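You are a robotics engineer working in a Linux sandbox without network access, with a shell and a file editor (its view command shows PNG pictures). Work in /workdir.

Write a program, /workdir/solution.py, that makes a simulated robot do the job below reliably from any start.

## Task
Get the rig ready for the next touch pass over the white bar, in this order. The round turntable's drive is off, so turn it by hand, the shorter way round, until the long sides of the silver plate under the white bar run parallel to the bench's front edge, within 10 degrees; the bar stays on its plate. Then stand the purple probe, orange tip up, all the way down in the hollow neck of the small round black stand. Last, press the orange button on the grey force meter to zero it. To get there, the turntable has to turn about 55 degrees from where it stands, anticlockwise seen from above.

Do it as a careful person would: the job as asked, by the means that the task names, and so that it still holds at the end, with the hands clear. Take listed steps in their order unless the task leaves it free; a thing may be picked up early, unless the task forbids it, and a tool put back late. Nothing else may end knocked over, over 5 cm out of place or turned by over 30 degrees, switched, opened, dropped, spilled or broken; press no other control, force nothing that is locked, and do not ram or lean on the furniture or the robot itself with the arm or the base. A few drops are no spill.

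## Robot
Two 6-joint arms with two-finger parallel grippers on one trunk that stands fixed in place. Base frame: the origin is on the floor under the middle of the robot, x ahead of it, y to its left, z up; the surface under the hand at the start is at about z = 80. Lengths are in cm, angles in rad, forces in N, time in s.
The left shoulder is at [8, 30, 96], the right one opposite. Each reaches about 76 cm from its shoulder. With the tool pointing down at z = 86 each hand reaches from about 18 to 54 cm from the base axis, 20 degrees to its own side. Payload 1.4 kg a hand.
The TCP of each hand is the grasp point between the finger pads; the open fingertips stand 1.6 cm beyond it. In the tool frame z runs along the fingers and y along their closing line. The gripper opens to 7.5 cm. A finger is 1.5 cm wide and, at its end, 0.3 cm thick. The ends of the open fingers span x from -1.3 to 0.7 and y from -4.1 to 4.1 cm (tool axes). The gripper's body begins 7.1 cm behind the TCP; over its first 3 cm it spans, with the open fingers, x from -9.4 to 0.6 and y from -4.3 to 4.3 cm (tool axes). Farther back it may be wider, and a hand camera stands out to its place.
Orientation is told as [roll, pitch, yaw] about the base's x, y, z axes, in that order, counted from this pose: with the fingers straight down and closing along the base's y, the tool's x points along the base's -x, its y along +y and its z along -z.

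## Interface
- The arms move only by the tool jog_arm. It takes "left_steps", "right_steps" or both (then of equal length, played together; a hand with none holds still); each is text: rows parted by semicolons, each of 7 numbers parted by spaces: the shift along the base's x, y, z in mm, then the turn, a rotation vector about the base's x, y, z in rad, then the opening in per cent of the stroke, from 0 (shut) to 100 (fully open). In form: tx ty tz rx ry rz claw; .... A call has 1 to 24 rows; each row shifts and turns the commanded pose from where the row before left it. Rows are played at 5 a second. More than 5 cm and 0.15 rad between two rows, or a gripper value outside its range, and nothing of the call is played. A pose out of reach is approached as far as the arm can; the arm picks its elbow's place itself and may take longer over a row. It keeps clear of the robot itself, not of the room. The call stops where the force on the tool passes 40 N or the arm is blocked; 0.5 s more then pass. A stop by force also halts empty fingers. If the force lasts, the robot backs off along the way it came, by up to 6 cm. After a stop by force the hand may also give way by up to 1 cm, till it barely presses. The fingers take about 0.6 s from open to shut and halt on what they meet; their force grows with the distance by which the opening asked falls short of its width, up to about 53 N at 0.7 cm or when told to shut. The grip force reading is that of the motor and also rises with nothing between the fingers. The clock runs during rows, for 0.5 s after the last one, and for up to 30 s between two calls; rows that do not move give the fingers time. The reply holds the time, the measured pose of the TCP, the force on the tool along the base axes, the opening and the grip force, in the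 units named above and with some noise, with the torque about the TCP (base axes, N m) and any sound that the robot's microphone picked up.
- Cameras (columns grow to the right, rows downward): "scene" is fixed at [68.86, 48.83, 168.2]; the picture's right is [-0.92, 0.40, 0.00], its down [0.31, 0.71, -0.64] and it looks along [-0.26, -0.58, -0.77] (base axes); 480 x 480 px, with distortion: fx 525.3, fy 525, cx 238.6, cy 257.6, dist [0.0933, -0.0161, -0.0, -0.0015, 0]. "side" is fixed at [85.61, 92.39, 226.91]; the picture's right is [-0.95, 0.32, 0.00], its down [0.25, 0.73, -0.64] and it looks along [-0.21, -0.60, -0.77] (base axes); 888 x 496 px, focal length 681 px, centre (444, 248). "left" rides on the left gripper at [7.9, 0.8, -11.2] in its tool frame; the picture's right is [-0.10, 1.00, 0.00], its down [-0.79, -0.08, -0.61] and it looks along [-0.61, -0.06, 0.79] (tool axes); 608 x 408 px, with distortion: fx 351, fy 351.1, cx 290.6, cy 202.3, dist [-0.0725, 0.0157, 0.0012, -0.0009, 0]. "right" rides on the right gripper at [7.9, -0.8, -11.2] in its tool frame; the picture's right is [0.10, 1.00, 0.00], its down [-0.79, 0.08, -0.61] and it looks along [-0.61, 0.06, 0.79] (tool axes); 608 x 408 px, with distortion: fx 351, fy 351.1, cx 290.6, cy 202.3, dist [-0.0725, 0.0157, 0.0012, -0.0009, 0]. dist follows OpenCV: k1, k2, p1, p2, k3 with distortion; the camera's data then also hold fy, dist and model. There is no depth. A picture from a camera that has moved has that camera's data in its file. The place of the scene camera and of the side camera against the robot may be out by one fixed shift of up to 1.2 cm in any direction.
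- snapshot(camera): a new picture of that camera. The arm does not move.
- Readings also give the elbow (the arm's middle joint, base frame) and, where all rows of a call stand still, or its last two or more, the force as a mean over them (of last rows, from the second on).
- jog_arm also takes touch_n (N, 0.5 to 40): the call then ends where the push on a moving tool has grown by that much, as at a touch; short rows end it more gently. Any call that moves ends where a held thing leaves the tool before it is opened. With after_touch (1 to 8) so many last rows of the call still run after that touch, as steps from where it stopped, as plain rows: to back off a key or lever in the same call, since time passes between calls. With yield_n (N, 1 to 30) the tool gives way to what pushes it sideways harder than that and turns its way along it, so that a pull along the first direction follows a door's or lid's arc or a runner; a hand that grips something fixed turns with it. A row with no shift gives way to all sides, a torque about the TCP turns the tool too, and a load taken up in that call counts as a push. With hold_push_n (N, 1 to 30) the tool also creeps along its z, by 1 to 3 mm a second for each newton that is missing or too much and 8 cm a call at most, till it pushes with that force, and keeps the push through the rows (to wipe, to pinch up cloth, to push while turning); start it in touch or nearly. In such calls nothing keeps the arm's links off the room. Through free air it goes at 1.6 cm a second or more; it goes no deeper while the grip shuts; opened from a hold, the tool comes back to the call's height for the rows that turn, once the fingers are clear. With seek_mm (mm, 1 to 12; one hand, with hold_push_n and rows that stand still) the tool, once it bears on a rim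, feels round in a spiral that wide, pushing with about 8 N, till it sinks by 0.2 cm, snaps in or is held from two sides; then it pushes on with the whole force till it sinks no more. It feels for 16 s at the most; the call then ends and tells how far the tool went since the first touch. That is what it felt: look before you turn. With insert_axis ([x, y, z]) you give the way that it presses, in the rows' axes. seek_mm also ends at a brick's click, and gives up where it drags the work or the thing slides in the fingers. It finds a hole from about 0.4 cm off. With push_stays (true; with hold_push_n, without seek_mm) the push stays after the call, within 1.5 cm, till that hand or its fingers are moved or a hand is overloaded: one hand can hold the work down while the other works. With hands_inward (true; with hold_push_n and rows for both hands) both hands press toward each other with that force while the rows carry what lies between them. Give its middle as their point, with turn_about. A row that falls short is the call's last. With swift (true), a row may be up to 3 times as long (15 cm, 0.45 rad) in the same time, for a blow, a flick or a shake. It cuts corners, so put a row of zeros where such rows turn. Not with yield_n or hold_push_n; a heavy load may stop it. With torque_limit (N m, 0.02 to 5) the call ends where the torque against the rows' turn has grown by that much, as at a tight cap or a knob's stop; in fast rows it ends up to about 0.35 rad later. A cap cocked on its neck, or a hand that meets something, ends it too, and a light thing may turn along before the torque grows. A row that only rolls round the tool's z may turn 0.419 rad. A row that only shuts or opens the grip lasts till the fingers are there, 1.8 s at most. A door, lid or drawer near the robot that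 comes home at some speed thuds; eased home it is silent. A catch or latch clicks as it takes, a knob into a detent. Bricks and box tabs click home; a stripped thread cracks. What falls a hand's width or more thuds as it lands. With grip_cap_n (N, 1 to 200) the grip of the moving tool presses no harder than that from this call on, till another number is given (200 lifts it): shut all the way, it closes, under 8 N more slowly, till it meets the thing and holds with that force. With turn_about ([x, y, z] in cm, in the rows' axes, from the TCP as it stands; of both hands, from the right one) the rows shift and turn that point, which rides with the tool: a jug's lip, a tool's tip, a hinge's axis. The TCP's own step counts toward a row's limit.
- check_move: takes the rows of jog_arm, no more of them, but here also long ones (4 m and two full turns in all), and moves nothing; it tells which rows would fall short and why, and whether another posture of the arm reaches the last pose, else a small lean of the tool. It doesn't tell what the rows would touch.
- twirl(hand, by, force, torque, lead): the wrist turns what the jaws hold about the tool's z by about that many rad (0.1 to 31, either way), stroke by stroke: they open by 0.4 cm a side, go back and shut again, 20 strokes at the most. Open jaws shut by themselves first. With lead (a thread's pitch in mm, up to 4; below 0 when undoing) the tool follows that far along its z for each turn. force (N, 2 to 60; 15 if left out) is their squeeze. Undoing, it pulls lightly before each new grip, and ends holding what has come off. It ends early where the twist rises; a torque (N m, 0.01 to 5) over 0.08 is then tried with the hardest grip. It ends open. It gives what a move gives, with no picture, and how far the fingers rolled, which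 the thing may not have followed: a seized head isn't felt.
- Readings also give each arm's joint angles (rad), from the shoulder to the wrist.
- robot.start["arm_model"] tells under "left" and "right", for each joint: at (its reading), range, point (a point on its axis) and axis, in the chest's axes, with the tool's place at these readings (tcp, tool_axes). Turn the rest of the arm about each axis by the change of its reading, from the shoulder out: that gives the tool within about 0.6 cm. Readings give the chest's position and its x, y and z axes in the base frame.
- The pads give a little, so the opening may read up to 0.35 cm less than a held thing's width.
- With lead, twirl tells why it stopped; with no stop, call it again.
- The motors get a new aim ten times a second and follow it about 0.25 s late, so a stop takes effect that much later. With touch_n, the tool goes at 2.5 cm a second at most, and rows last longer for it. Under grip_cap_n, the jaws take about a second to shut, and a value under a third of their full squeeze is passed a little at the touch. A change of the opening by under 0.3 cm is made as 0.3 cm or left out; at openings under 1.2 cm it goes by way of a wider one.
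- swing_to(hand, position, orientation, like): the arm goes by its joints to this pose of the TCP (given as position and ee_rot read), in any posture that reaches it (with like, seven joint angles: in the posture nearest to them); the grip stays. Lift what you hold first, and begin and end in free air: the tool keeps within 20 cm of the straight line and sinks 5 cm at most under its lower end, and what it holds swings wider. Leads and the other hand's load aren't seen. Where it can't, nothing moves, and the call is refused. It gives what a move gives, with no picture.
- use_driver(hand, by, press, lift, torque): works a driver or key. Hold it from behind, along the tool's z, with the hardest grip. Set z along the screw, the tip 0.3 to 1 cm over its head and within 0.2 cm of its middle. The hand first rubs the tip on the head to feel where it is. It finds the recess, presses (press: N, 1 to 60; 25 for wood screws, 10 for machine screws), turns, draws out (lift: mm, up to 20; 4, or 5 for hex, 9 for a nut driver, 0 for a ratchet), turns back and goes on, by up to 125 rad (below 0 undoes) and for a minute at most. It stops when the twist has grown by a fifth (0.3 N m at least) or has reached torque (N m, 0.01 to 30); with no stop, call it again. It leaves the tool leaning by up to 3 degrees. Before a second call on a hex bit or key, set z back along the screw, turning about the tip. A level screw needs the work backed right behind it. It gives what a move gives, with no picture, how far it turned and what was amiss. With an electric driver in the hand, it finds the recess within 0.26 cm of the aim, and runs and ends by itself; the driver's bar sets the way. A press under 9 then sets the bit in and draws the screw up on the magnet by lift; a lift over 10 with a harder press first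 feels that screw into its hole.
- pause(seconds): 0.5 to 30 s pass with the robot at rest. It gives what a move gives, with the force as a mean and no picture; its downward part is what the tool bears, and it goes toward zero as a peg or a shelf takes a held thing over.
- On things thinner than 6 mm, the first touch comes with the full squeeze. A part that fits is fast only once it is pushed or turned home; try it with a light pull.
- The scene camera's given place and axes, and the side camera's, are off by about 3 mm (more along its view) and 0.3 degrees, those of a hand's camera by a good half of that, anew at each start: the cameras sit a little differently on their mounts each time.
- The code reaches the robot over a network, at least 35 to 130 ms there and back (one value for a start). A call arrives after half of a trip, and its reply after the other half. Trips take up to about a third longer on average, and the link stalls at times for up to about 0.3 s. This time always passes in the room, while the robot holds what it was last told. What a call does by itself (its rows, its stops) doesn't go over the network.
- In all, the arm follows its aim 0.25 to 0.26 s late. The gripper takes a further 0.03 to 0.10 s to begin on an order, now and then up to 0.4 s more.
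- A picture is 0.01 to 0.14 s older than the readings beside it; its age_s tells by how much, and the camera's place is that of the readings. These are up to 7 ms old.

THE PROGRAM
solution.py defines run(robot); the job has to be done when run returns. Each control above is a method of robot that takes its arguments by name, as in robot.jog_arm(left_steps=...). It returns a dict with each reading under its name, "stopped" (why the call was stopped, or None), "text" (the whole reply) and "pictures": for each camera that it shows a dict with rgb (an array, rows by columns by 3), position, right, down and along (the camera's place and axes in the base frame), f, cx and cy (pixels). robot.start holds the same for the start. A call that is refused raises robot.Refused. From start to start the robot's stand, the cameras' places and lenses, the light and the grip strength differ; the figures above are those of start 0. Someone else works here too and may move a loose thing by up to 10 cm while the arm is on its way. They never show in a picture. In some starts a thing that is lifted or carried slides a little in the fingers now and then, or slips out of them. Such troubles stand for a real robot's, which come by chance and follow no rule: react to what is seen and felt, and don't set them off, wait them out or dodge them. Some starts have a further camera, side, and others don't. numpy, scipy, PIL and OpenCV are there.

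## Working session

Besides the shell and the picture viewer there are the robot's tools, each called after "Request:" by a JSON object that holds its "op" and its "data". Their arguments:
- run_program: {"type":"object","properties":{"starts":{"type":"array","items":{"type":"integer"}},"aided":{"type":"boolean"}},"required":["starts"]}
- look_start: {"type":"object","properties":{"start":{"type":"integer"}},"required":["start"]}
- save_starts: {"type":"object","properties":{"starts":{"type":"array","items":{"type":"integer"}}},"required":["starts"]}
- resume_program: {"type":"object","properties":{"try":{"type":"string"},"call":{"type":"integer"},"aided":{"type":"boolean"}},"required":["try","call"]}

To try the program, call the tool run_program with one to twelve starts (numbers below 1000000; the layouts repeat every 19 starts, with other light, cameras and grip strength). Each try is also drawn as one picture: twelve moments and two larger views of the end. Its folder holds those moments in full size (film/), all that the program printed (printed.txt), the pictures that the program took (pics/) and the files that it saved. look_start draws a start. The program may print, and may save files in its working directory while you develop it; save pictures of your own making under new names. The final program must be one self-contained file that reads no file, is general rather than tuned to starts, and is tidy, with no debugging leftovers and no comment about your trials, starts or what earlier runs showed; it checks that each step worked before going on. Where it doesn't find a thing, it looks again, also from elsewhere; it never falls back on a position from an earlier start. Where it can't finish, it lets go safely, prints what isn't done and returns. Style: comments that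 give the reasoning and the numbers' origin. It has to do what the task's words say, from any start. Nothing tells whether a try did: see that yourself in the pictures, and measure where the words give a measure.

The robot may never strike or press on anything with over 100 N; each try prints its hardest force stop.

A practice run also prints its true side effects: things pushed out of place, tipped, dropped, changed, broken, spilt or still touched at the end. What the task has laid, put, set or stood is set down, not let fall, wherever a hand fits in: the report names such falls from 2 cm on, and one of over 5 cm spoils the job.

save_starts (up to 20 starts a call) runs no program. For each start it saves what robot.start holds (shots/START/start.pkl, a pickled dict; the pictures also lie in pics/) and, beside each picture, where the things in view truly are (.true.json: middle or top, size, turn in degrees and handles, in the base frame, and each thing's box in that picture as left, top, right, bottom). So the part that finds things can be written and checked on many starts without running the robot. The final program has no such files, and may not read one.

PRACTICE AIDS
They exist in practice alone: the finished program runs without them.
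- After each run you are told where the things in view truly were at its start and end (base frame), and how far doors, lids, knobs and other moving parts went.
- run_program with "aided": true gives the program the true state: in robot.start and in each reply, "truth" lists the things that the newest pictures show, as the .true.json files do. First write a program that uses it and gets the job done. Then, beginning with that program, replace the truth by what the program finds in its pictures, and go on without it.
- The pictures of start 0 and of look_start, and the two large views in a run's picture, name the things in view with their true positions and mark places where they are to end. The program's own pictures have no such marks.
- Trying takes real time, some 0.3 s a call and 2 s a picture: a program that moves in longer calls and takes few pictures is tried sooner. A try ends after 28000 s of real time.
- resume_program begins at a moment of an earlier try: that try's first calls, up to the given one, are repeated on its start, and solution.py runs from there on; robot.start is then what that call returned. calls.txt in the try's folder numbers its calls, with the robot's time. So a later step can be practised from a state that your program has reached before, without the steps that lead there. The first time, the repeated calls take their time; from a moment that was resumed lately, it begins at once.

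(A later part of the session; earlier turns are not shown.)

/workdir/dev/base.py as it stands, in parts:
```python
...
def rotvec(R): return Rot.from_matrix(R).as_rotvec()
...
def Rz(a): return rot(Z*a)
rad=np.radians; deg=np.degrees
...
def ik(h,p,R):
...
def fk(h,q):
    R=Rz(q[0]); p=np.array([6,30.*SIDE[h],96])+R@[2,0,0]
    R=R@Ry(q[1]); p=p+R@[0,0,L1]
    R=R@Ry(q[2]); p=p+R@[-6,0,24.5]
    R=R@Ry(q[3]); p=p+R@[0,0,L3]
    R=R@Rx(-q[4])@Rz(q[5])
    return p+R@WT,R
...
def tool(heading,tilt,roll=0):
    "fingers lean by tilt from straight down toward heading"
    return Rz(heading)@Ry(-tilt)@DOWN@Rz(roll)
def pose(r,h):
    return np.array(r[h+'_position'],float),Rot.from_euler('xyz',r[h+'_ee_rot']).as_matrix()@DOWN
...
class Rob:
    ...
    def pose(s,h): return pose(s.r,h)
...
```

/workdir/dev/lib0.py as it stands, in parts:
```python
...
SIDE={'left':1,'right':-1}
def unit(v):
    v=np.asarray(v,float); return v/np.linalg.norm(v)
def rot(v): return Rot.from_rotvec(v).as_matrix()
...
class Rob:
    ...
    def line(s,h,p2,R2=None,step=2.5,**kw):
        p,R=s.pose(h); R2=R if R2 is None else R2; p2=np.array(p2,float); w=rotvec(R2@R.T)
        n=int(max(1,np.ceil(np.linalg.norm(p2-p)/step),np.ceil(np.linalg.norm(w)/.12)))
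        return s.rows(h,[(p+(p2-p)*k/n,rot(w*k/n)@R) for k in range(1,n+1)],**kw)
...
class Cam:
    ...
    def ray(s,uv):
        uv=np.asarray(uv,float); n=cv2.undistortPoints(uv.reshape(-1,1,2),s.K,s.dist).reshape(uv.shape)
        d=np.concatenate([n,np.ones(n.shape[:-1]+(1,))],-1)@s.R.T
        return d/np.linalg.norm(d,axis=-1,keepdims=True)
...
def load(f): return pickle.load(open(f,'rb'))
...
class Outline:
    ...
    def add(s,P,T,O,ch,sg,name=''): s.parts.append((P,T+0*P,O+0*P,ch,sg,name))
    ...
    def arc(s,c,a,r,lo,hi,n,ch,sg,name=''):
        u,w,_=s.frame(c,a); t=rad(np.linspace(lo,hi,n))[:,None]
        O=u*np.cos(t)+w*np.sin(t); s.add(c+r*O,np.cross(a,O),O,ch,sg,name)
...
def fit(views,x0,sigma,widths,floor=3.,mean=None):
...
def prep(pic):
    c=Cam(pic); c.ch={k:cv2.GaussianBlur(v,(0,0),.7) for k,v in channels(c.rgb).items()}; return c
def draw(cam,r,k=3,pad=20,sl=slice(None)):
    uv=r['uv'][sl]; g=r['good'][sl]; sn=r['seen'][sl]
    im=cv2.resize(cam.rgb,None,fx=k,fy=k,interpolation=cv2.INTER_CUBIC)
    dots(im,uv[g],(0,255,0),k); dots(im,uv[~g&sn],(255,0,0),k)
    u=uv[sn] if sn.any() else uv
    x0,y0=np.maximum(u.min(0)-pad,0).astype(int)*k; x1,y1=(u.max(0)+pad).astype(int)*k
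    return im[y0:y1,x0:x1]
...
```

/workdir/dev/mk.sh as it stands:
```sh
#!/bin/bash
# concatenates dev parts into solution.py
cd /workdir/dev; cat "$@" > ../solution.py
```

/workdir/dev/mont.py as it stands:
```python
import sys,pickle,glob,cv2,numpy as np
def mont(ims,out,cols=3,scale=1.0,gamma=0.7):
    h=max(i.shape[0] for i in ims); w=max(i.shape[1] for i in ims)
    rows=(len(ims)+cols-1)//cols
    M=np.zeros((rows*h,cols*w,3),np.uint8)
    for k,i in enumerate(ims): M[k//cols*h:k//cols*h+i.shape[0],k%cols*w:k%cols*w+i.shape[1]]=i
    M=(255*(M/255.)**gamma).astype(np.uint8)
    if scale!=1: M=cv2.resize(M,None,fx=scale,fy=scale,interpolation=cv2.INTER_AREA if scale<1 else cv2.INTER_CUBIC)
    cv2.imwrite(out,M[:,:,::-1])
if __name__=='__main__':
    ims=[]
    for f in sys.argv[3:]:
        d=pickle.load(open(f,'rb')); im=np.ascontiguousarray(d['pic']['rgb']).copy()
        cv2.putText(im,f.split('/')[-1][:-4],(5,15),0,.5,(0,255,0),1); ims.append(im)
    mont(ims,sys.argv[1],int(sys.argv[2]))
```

Request:
{"op": "resume_program", "data": {"try": "runs/006_start0", "call": 85, "aided": true}}

```text
start 0: the program ran to its end; ended at 107 s after 44 calls; force stops 0; side effects: none; picture: runs/009_start0/film.png
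truly, at the start (base frame, cm): turntable middle [80.2, -0.3, 90.9], turned to 35.0 degrees (shut 0.0, open 90.0); touch probe middle [43.6, 10.0, 80.8], turned -90.0 degrees; probe stand well top [50.0, -10.0, 80.8], turned -90.0 degrees; tare button middle [67.5, -31.3, 85.2], slid to -0.0 (shut 0.0, open 0.4); rubber tip middle [37.1, 10.0, 80.8], turned -90.0 degrees; probe stand middle [50.0, -10.0, 82.7], turned -90.0 degrees; minus jog button middle [64.2, 31.3, 85.6], slid to -0.0 (shut 0.0, open 0.4); log button middle [63.7, -33.5, 85.2], slid to -0.0 (shut 0.0, open 0.4); plus jog button middle [64.2, 27.3, 85.6], slid to -0.0 (shut 0.0, open 0.4); sweep button middle [64.2, 35.7, 85.6], slid to -0.0 (shut 0.0, open 0.4); home button middle [64.2, 39.7, 85.6], slid to -0.0 (shut 0.0, open 0.4); meter switch middle [66.3, -26.7, 85.7], turned to 60.0 degrees (shut 0.0, open 60.0); go button middle [64.2, 43.7, 85.6], slid to -0.0 (shut 0.0, open 0.4); clear button middle [67.5, -35.7, 85.2], slid to -0.0 (shut 0.0, open 0.4); unit dial middle [66.3, -40.3, 85.7], turned to -40.0 degrees (shut -40.0, open 40.0); stop knob middle [69.3, 24.9, 87.9], slid to 0.0 (shut 0.0, open 0.8)
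truly, at the end (base frame, cm): turntable middle [80.2, -0.3, 90.9], turned to 35.0 degrees (shut 0.0, open 90.0); touch probe middle [42.7, -3.0, 86.4], turned -146.0 degrees; probe stand well top [50.0, -10.0, 80.8], turned -90.0 degrees; tare button middle [67.5, -31.3, 85.2], slid to -0.0 (shut 0.0, open 0.4); log button middle [63.7, -33.5, 85.2], slid to -0.0 (shut 0.0, open 0.4); meter switch middle [66.3, -26.7, 85.7], turned to 60.0 degrees (shut 0.0, open 60.0); clear button middle [67.5, -35.7, 85.2], slid to -0.0 (shut 0.0, open 0.4); unit dial middle [66.3, -40.3, 85.7], turned to -40.0 degrees (shut -40.0, open 40.0); 50 g test weight middle [64.0, -54.1, 82.2], turned -90.0 degrees; force meter cord middle [86.8, -43.9, 81.6]; weight block middle [64.0, -56.9, 80.8], turned -90.0 degrees; 100 g test weight middle [64.0, -57.5, 82.6], turned -90.0 degrees; probe stand middle [50.0, -10.0, 82.7], turned -90.0 degrees; meter plug middle [93.7, -47.0, 90.8], turned -90.0 degrees; 200 g test weight middle [64.0, -61.5, 83.1], turned -90.0 degrees; sweep button middle [64.2, 35.7, 85.6], slid to -0.0 (shut 0.0, open 0.4)
truly, parts that move: turntable turns from 0 (shut) to 90 (open) degrees: 35 at the start, 35 to 35 on the way, 35 at the end; tare button slides from 0 (shut) to 4 (open) mm: -0 at the start, -0 to 4 on the way, -0 at the end; minus jog button slides from 0 (shut) to 4 (open) mm: -0 at the start, -0 to -0 on the way, -0 at the end; log button slides from 0 (shut) to 4 (open) mm: -0 at the start, -0 to -0 on the way, -0 at the end; plus jog button slides from 0 (shut) to 4 (open) mm: -0 at the start, -0 to -0 on the way, -0 at the end; sweep button slides from 0 (shut) to 4 (open) mm: -0 at the start, -0 to -0 on the way, -0 at the end; home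 button slides from 0 (shut) to 4 (open) mm: -0 at the start, -0 to -0 on the way, -0 at the end; meter switch turns from 0 (shut) to 60 (open) degrees: 60 at the start, 60 to 60 on the way, 60 at the end
al [ 50.1 -10.3  88. ] 2 z 95.63 [-0.9, -1.1, 0.4] 1.46 [50.0, -10.0, 82.7] 0
al [ 50.2 -10.1  86.6] 1 z 94.25 [-2.4, -2.1, 1.0] 1.46 [50.0, -10.0, 82.7] 0
al [ 50.5 -10.   86.7] 2 z 94.34 [-3.4, -4.5, -0.3] 1.46 [50.0, -10.0, 82.7] 0
rim [50.7 -9.8 86.3] 2 z 93.92 [0.0, 0.8, 0.5] 1.46 [50.0, -10.0, 82.7] 0
rim [50.9 -9.8 85.5] 2 z 93.16 [0.8, 0.8, 1.4] 1.46 [50.0, -10.0, 82.7] 0
rim [51.1  -9.8  85.51] 2 z 93.07 [-1.1, 1.0, 4.5] 1.46 [50.0, -10.0, 82.7] 0
slide [51.2  -9.9  85.51] 2 z 93.08 [1.9, 4.1, 4.2] 1.46 [50.0, -10.0, 82.7] 0
slide [51.2  -9.9  85.51] 2 z 93.07 [0.2, 0.3, 3.7] 1.46 [50.0, -10.0, 82.7] 0
slide [ 51.1  -10.    85.51] 3 z 93.07 [2.0, 3.8, 3.4] 1.46 [50.0, -10.0, 82.7] 0
slide [ 51.   -10.    85.51] 3 z 93.06 [3.4, 5.1, 2.9] 1.46 [50.0, -10.0, 82.7] 0
dn [51.09 -9.9  85.52] 4 z 92.96 [-2.7, -4.1, 3.9] 1.46 [50.0, -10.0, 82.7] 0
dn [ 51.19 -10.    85.53] 5 z 92.9 [-2.5, -1.6, 7.6] 1.46 [50.0, -10.0, 82.7] 0
dn [ 51.28 -10.    85.54] 6 z 92.77 [-3.1, 3.3, 10.0] 1.46 [50.0, -10.0, 82.7] 0
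dn [ 51.38 -10.09  85.55] 8 z 92.7 [-4.1, -0.8, 10.3] 1.46 [50.0, -10.0, 82.7] 0
dn [ 51.79 -10.09  85.69] 10 z 92.61 [-3.3, -0.8, 12.0] 1.46 [50.0, -10.0, 82.7] 0
open [ 53.59 -10.96  84.69] 52 z 87.91 [-2.0, -2.6, 1.3] 3.36 [50.0, -10.0, 82.7] 0
back [42.7 -3.  80.1] 1 z 89.7 [-2.8, -6.0, 1.9] 3.36 [50.0, -10.0, 82.7] 0
[66.7, -31.31, 88.78] [0.3, -0.3, 2.9] -0.0 []
[66.7, -31.32, 88.09] [-2.2, -0.2, 1.1] -0.0 []
[66.79, -31.34, 87.55] [0.8, 0.1, 2.3] 0.04 []
[66.96, -31.26, 87.31] [2.4, 0.1, 2.8] 0.25 ['heard']
[67.1, -31.36, 87.14] [0.0, -0.1, 4.2] 0.35 []
[67.35, -31.3, 87.06] [-0.3, -0.6, 7.9] 0.4 []
[67.63, -31.4, 87.03] [2.0, -0.5, 7.8] 0.4 []
```

```bash
cd /workdir; grep -i -m3 heard runs/009_start0/printed.txt
cat > dev/e5.py <<'E'
def run(robot):
    b=Rob(robot); rng=np.random.default_rng(0); log=[]
    a=rad(35); dt=np.array([np.cos(a),0,-np.sin(a)]); nt=np.array([np.sin(a),0,np.cos(a)]); TT=np.c_[dt,np.cross(nt,dt),nt]
    n=Rz(rad(-45))@X; Ri=np.c_[Z,np.cross(n,Z),n]@TT.T
    for h,goal in (('right',(np.array([47,-10,100.]),Ri)),('left',(np.array([64,12,104.]),tool(rad(-15),rad(70))))):
        cmd=list(b.pose(h))
        def send(qs):
            rows=[]
            for q in qs:
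                p,R=fk(h,q); rows.append(' '.join('%.5f'%v for v in [*(10*(p-cmd[0])),*rotvec(R@cmd[1].T),100])); cmd[:]=p,R
            for i in range(0,len(rows),24): b.r=robot.jog_arm(**{h+'_steps':';'.join(rows[i:i+24])})
            log.append((h,q,ik(h,*b.pose(h)),b.r[h+'_joint angles'],b.r[h+'_contact_force'],b.r[h+'_wrist_torque'],b.r['t'],b.r['stopped']))
        q0=ik(h,*cmd); q1=ik(h,cmd[0]+8*Z,cmd[1]); q2=ik(h,*goal)
        send(np.r_[np.linspace(q0,q1,5),np.linspace(q1,q2,23)[1:]]); q=q2.copy()
        for k in range(3): send([q])
        for sg in (1,-1,-1,1):
            for k in range(9): q=q+sg*.004; send([q])
            send([q]*4)
        for k in range(25):
            q=q2+rng.normal(0,.02,6); send([q])
            if k%5==0: send([q])
        send(np.linspace(q,q1,23))
    pickle.dump(log,open('log.pkl','wb'))
E
dev/mk.sh base.py e5.py
```

```text
[66.96, -31.26, 87.31] [2.4, 0.1, 2.8] 0.25 ['heard']
```

Request:
{"op": "run_program", "data": {"starts": [0]}}

```text
start 0: the program crashed; ended at 124 s after 140 calls; force stops 0; side effects: none; picture: runs/010_start0/film.png
truly, at the start (base frame, cm): turntable middle [80.2, -0.3, 90.9], turned to 35.0 degrees (shut 0.0, open 90.0); touch probe middle [43.6, 10.0, 80.8], turned -90.0 degrees; probe stand well top [50.0, -10.0, 80.8], turned -90.0 degrees; tare button middle [67.5, -31.3, 85.2], slid to -0.0 (shut 0.0, open 0.4); rubber tip middle [37.1, 10.0, 80.8], turned -90.0 degrees; probe stand middle [50.0, -10.0, 82.7], turned -90.0 degrees; minus jog button middle [64.2, 31.3, 85.6], slid to -0.0 (shut 0.0, open 0.4); log button middle [63.7, -33.5, 85.2], slid to -0.0 (shut 0.0, open 0.4); plus jog button middle [64.2, 27.3, 85.6], slid to -0.0 (shut 0.0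, open 0.4); sweep button middle [64.2, 35.7, 85.6], slid to -0.0 (shut 0.0, open 0.4); home button middle [64.2, 39.7, 85.6], slid to -0.0 (shut 0.0, open 0.4); meter switch middle [66.3, -26.7, 85.7], turned to 60.0 degrees (shut 0.0, open 60.0); go button middle [64.2, 43.7, 85.6], slid to -0.0 (shut 0.0, open 0.4); clear button middle [67.5, -35.7, 85.2], slid to -0.0 (shut 0.0, open 0.4); unit dial middle [66.3, -40.3, 85.7], turned to -40.0 degrees (shut -40.0, open 40.0); stop knob middle [69.3, 24.9, 87.9], slid to 0.0 (shut 0.0, open 0.8)
truly, at the end (base frame, cm): turntable middle [80.2, -0.3, 90.9], turned to 35.0 degrees (shut 0.0, open 90.0); touch probe middle [43.6, 10.0, 80.8], turned -90.0 degrees; probe stand well top [50.0, -10.0, 80.8], turned -90.0 degrees; tare button middle [67.5, -31.3, 85.2], slid to -0.0 (shut 0.0, open 0.4); stop knob middle [69.3, 24.9, 87.9], slid to 0.0 (shut 0.0, open 0.8); white bar middle [81.3, -1.8, 95.0], turned -145.0 degrees; force plate middle [81.3, -1.8, 93.7], slid to -0.0 (shut 0.0, open 0.0); plus jog button middle [64.2, 27.3, 85.6], slid to -0.0 (shut 0.0, open 0.4); log button middle [63.7, -33.5, 85.2], slid to -0.0 (shut 0.0, open 0.4); probe stand middle [50.0, -10.0, 82.7], turned -90.0 degrees; minus jog button middle [64.2, 31.3, 85.6], slid to -0.0 (shut 0.0, open 0.4); meter switch middle [66.3, -26.7, 85.7], turned to 60.0 degrees (shut 0.0, open 60.0); angle dial middle [73.1, 30.7, 86.1], turned to 120.0 degrees (shut -120.0, open 120.0); unit dial middle [66.3, -40.3, 85.7], turned to -40.0 degrees (shut -40.0, open 40.0); clear button middle [67.5, -35.7, 85.2], slid to -0.0 (shut 0.0, open 0.4); sweep button middle [64.2, 35.7, 85.6], slid to -0.0 (shut 0.0, open 0.4)
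truly, parts that move: turntable turns from 0 (shut) to 90 (open) degrees: 35 at the start, 35 to 35 on the way, 35 at the end; tare button slides from 0 (shut) to 4 (open) mm: -0 at the start, -0 to -0 on the way, -0 at the end; minus jog button slides from 0 (shut) to 4 (open) mm: -0 at the start, -0 to -0 on the way, -0 at the end; log button slides from 0 (shut) to 4 (open) mm: -0 at the start, -0 to -0 on the way, -0 at the end; plus jog button slides from 0 (shut) to 4 (open) mm: -0 at the start, -0 to -0 on the way, -0 at the end; sweep button slides from 0 (shut) to 4 (open) mm: -0 at the start, -0 to -0 on the way, -0 at the end; home button slides from 0 (shut) to 4 (open) mm: -0 at the start, -0 to -0 on the way, -0 at the end; meter switch turns from 0 (shut) to 60 (open) degrees: 60 at the start, 60 to 60 on the way, 60 at the end
Traceback (most recent call last):
  File "solution.py", line 103, in run
    q=q2+rng.normal(0,.02,6); send([q])
                              ~~~~^^^^^
  File "solution.py", line 94, in send
    for i in range(0,len(rows),24): b.r=robot.jog_arm(**{h+'_steps':';'.join(rows[i:i+24])})
                                        ~~~~~~~~~~~~~^^^^^^^^^^^^^^^^^^^^^^^^^^^^^^^^^^^^^^^
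Refused: row 1 steps farther than a row can; nothing moved
```

```bash
cd /workdir; sed -i "s/q=q2+rng.normal(0,.02,6); send(\[q\])/qo=q; q=q2+rng.normal(0,.015,6); send([(q+qo)\/2,q])/" dev/e5.py; dev/mk.sh base.py e5.py
```

```text
(no output)
```

Request:
{"op": "run_program", "data": {"starts": [4], "aided": true}}

```text
start 4: the program ran to its end; ended at 164 s after 152 calls; force stops 0; side effects: none; picture: runs/011_start4/film.png
truly, at the start (base frame, cm): turntable middle [80.2, -0.3, 90.9], turned to 35.0 degrees (shut 0.0, open 90.0); touch probe middle [43.6, 10.0, 80.8], turned -90.0 degrees; probe stand well top [50.0, -10.0, 80.8], turned -90.0 degrees; tare button middle [67.5, -31.3, 85.2], slid to -0.0 (shut 0.0, open 0.4); rubber tip middle [37.1, 10.0, 80.8], turned -90.0 degrees; probe stand middle [50.0, -10.0, 82.7], turned -90.0 degrees; minus jog button middle [64.2, 31.3, 85.6], slid to -0.0 (shut 0.0, open 0.4); plus jog button middle [64.2, 27.3, 85.6], slid to -0.0 (shut 0.0, open 0.4); log button middle [63.7, -33.5, 85.2], slid to -0.0 (shut 0.0, open 0.4); sweep button middle [64.2, 35.7, 85.6], slid to -0.0 (shut 0.0, open 0.4); home button middle [64.2, 39.7, 85.6], slid to -0.0 (shut 0.0, open 0.4); meter switch middle [66.3, -26.7, 85.7], turned to 60.0 degrees (shut 0.0, open 60.0); go button middle [64.2, 43.7, 85.6], slid to -0.0 (shut 0.0, open 0.4); clear button middle [67.5, -35.7, 85.2], slid to -0.0 (shut 0.0, open 0.4); unit dial middle [66.3, -40.3, 85.7], turned to -40.0 degrees (shut -40.0, open 40.0); stop knob middle [69.3, 24.9, 87.9], slid to 0.0 (shut 0.0, open 0.8)
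truly, at the end (base frame, cm): turntable middle [80.2, -0.3, 90.9], turned to 35.0 degrees (shut 0.0, open 90.0); touch probe middle [43.6, 10.0, 80.8], turned -90.0 degrees; probe stand well top [50.0, -10.0, 80.8], turned -90.0 degrees; tare button middle [67.5, -31.3, 85.2], slid to -0.0 (shut 0.0, open 0.4); rubber tip middle [37.1, 10.0, 80.8], turned -90.0 degrees; minus jog button middle [64.2, 31.3, 85.6], slid to -0.0 (shut 0.0, open 0.4); plus jog button middle [64.2, 27.3, 85.6], slid to -0.0 (shut 0.0, open 0.4); log button middle [63.7, -33.5, 85.2], slid to -0.0 (shut 0.0, open 0.4); probe stand middle [50.0, -10.0, 82.7], turned -90.0 degrees; sweep button middle [64.2, 35.7, 85.6], slid to -0.0 (shut 0.0, open 0.4); home button middle [64.2, 39.7, 85.6], slid to -0.0 (shut 0.0, open 0.4); meter switch middle [66.3, -26.7, 85.7], turned to 60.0 degrees (shut 0.0, open 60.0); go button middle [64.2, 43.7, 85.6], slid to -0.0 (shut 0.0, open 0.4); unit dial middle [66.3, -40.3, 85.7], turned to -40.0 degrees (shut -40.0, open 40.0); clear button middle [67.5, -35.7, 85.2], slid to -0.0 (shut 0.0, open 0.4); stop knob middle [69.3, 24.9, 87.9], slid to 0.0 (shut 0.0, open 0.8)
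truly, parts that move: turntable turns from 0 (shut) to 90 (open) degrees: 35 at the start, 35 to 35 on the way, 35 at the end; tare button slides from 0 (shut) to 4 (open) mm: -0 at the start, -0 to -0 on the way, -0 at the end; minus jog button slides from 0 (shut) to 4 (open) mm: -0 at the start, -0 to -0 on the way, -0 at the end; plus jog button slides from 0 (shut) to 4 (open) mm: -0 at the start, -0 to -0 on the way, -0 at the end; log button slides from 0 (shut) to 4 (open) mm: -0 at the start, -0 to -0 on the way, -0 at the end; sweep button slides from 0 (shut) to 4 (open) mm: -0 at the start, -0 to -0 on the way, -0 at the end; home button slides from 0 (shut) to 4 (open) mm: -0 at the start, -0 to -0 on the way, -0 at the end; meter switch turns from 0 (shut) to 60 (open) degrees: 60 at the start, 60 to 60 on the way, 60 at the end
```

```bash
cd /workdir; python3 -c "import matplotlib; print(matplotlib.__version__)"; python3 - <<'E'
import pickle,glob,numpy as np,cv2
log=pickle.load(open(sorted(glob.glob('runs/*/log.pkl'))[-1],'rb'))
im=np.full((6*170,1600,3),255,np.uint8)
for hi,h in enumerate(('right','left')):
    L=[l for l in log if l[0]==h][:-1]
    c=np.array([l[1] for l in L]); m=np.array([l[2] for l in L]); c0=c[0]
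    for j in range(6):
        y0=85+170*j; cv2.line(im,(800*hi,y0),(800*hi+790,y0),(200,200,200))
        for arr,col in ((c-c0,(255,0,0)),(m-c0,(0,0,255)),(m-c,(0,150,0))):
            pts=np.c_[800*hi+10+10*np.arange(len(L)),y0-arr[:,j]*1800].astype(np.int32); cv2.polylines(im,[pts],False,col,1,cv2.LINE_AA)
    print(h,'lag up',np.round((m-c)[[10,11,12,38,39,40,41,42]].mean(0),4),'down',np.round((m-c)[[22,23,24,28,29,30,31,32]].mean(0),4))
cv2.imwrite('v/a.png',im)
E
```

```text
right lag up [-0.0018 -0.0077 -0.0024 -0.     -0.0087 -0.0003] down [ 0.0037  0.0126  0.0072 -0.0016  0.0112 -0.0012]
left lag up [-0.003  -0.0111 -0.0025 -0.0062 -0.0062 -0.0051] down [0.0025 0.0146 0.0079 0.0048 0.0059 0.0072]Traceback (most recent call last):
  File "<string>", line 1, in <module>
    import matplotlib; print(matplotlib.__version__)
    ^^^^^^^^^^^^^^^^^
ModuleNotFoundError: No module named 'matplotlib'
```

View /workdir/v/a.png

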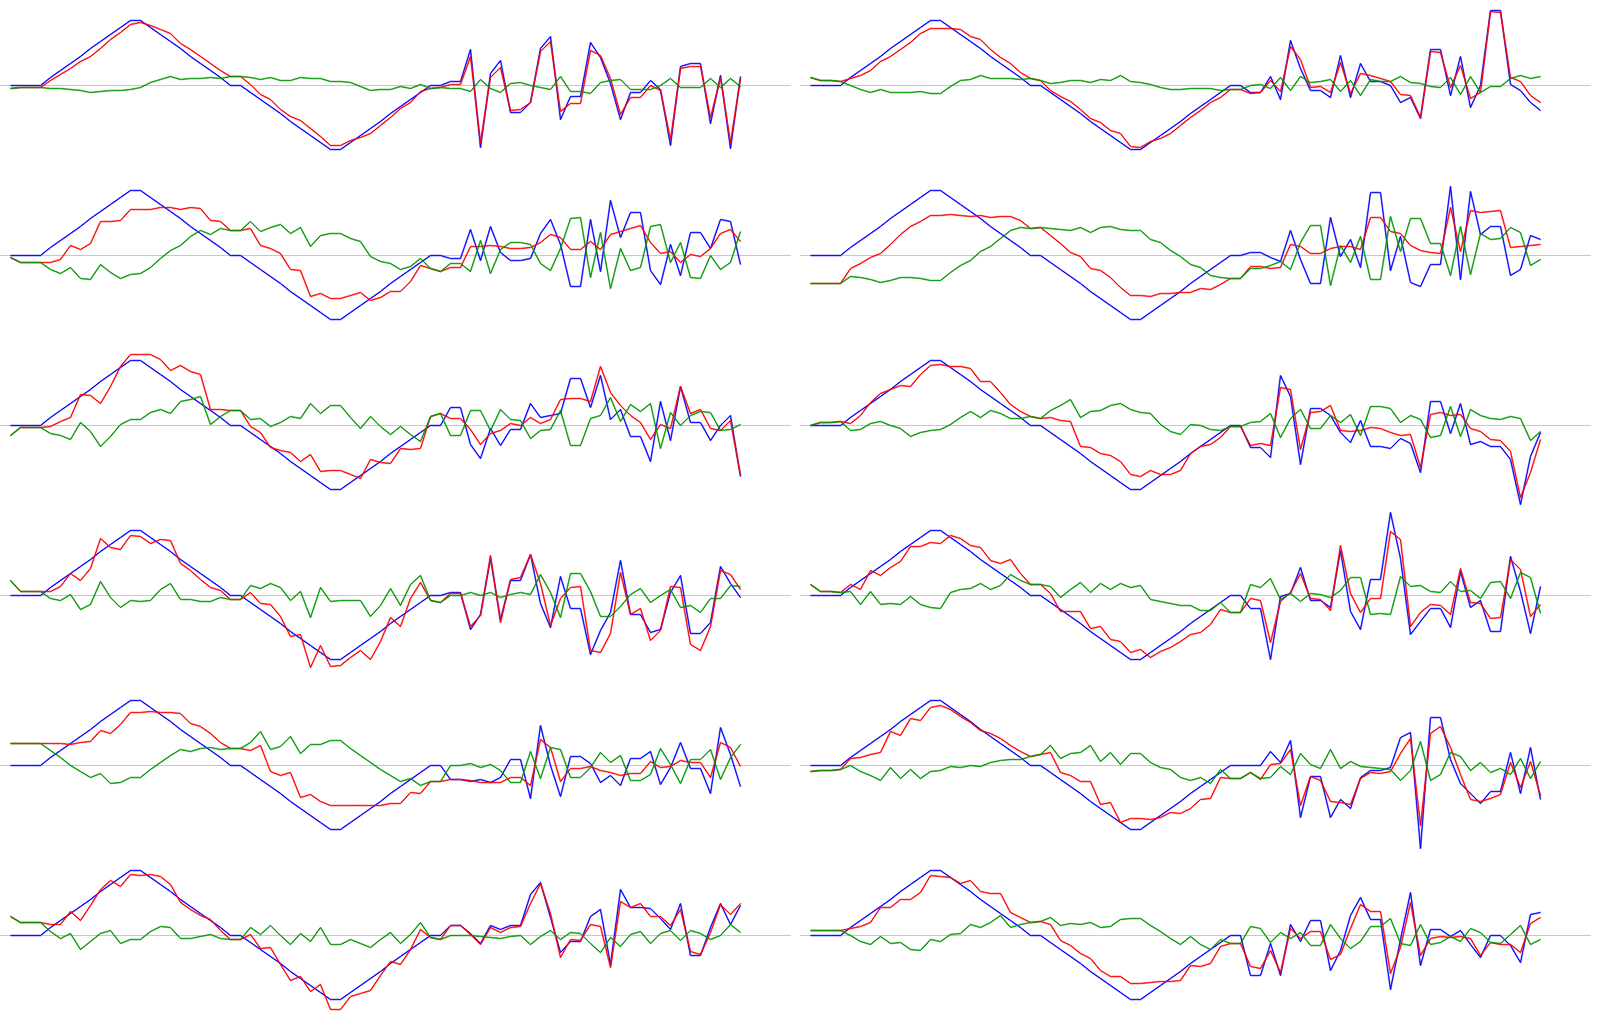

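```bash
cd /workdir
cd dev; cat > t4.py <<'E'
from lib0 import *
from mont import mont
import glob
log=load('../runs/011_start4/log.pkl')
def jac(h,q):
    p,R=fk(h,q); J=[]
    for e in np.eye(6)*1e-5:
        p2,R2=fk(h,q+e); J.append(np.r_[(p2-p)/100,rotvec(R2@R.T)]/1e-5)
    return np.array(J).T
for h in SIDE:
    L=[l for l in log if l[0]==h][1:-1]
    tau=np.array([jac(h,l[2]).T@np.r_[l[4],l[5]] for l in L]); lag=np.array([l[2]-l[1] for l in L])
    print(h,[('%.0f'%np.polyfit(lag[:,j],tau[:,j],1)[0],'%.2f'%np.corrcoef(lag[:,j],tau[:,j])[0,1]) for j in range(6)])
def box_edges(o,c,A,half,z0,z1,name):
    "silhouette-ish edges of a box"
    for k in range(4):
        n=A[:,k%2]*(1 if k<2 else -1); t=A[:,1-k%2]; hn,ht=half[k%2],half[1-k%2]
        facing=(o.eye-c-n*hn)@n>0; s=np.linspace(-.85,.85,max(3,int(half0[name][1-k%2]*2)))[:,None]*ht
        o.add(c+n*hn+t*s+Z*(z0 if facing else z1),t,n if not facing else n-Z,'grey',-1 if name=='slab' else 0,name)
half0={'slab':(7,3.7),'ridge':(5.5,.7)}
def table(c,ang,eye,d,disc=True):
    o=Outline(eye); A=Rz(ang); L,W,z0,z1,off,r,l,w,z2=d; m=c-A[:,1]*off
    box_edges(o,m,A,(L,W),z0,z1,'slab')
    for e in (1,-1): o.add(m+A[:,1]*e*w+A[:,0]*np.linspace(-.85,.85,8)[:,None]*l+Z*z2,A[:,0],A[:,1]*e,'grey',0,'ridge')
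    for e in (1,-1): o.add(m+A[:,0]*e*l+A[:,1]*np.linspace(-.4,.4,2)[:,None]*w+Z*z2,A[:,1],A[:,0]*e,'grey',0,'ridge')
    o.arc(c,Z,r,-175,175,50,'grey',0,'rim')
    return o
d0=np.array([7,3.7,2.6,4,2.2,11,5.5,.7,5.6])
cams=[];cs=[]
for i,n in [(3,'scene'),(15,'scene'),(17,'scene'),(13,'side'),(5,'scene'),(9,'scene'),(14,'scene'),(1,'scene')]:
    import json
    c=prep(load(f'../shots/{i}/start.pkl')['pictures'][n]); T={t['name']:t for t in json.load(open(f'../shots/{i}/pics/000_{n}.true.json'))['things']}
    p=np.array(T['turntable']['pivot']); r=fit([(c,lambda x,e:table(x[:3],x[3],e,d0),None)],[*p,rad(35)],[1,1,.01,.01],[8,6,4,3,3]); cams.append(c); cs.append(r['x'][:3])
for f,p0,w in [('004_start0/s002*',[84,-1,92.5],0),('004_start0/s001*',[83,-1,93],0)]:
    c=prep(load(glob.glob('../runs/'+f)[0])['pic']); 
    true=np.array([80,0,91.]); uv={'s002*':(300,95),'s001*':(312,190)}[f[-5:]]
    v=unit(true-c.p); v2=c.ray(np.array(uv,float)); c.R=rot(np.cross(v2,v))@c.R
    cams.append(c); cs.append(true)
n=len(cams)
def mk(i):
    def m(x,e):
        y=x[9+6*i:15+6*i]; Rr=rot(y[3:]); o=table(np.zeros(3),rad(35),Rr.T@(e-y[:3]),x[:9])
        o.parts=[(P@Rr.T+y[:3],T@Rr.T,O@Rr.T,*z) for P,T,O,*z in o.parts]; return o
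    return m
views=[(c,mk(i),None) for i,c in enumerate(cams)]
x0=np.r_[d0,np.ravel([[*p,0,0,0] for p in cs])]
sig=np.r_[[.5]*4,.01,[.5]*4,[.8,.8,.6,.004,.004,.004]*(n-2),[1.5,1.5,1.5,.07,.07,.05]*2]
r=fit(views,x0,sig,[8,8,6,5,4,3,3,2,2]); print(r['x'][:9],r['share']); print(r['x'][9:].reshape(-1,6))
N=len(r['uv'])//n
mont([cv2.resize(draw(c,r,3,6,slice(i*N,i*N+N)),(380,330),interpolation=cv2.INTER_AREA) for i,c in enumerate(cams)],'../v/a.png',5,gamma=.7)
E
python3 t4.py
```

```text
left [('66', '0.54'), ('54', '0.77'), ('157', '0.71'), ('4', '0.03'), ('9', '0.41'), ('7', '0.68')]
right [('134', '0.36'), ('32', '0.74'), ('21', '0.18'), ('30', '0.32'), ('17', '0.61'), ('21', '0.42')]
[ 6.4   3.72  1.36  3.76  2.21 10.36  6.24  0.25  4.47] 0.64
[[75.57  4.68 90.71  0.   -0.    0.  ]
 [74.64  4.32 91.09 -0.    0.    0.  ]
 [75.47  4.77 91.51  0.   -0.   -0.  ]
 [75.08  4.47 91.38 -0.   -0.    0.  ]
 [75.48 10.8  91.89  0.   -0.   -0.  ]
 [74.94 10.27 91.26  0.   -0.   -0.  ]
 [74.61  3.8  90.07  0.   -0.    0.  ]
 [75.37  9.91 91.19  0.   -0.   -0.  ]
 [78.9   1.18 92.47  0.04  0.03  0.11]
 [78.43  1.27 91.91  0.07  0.05  0.07]]
```

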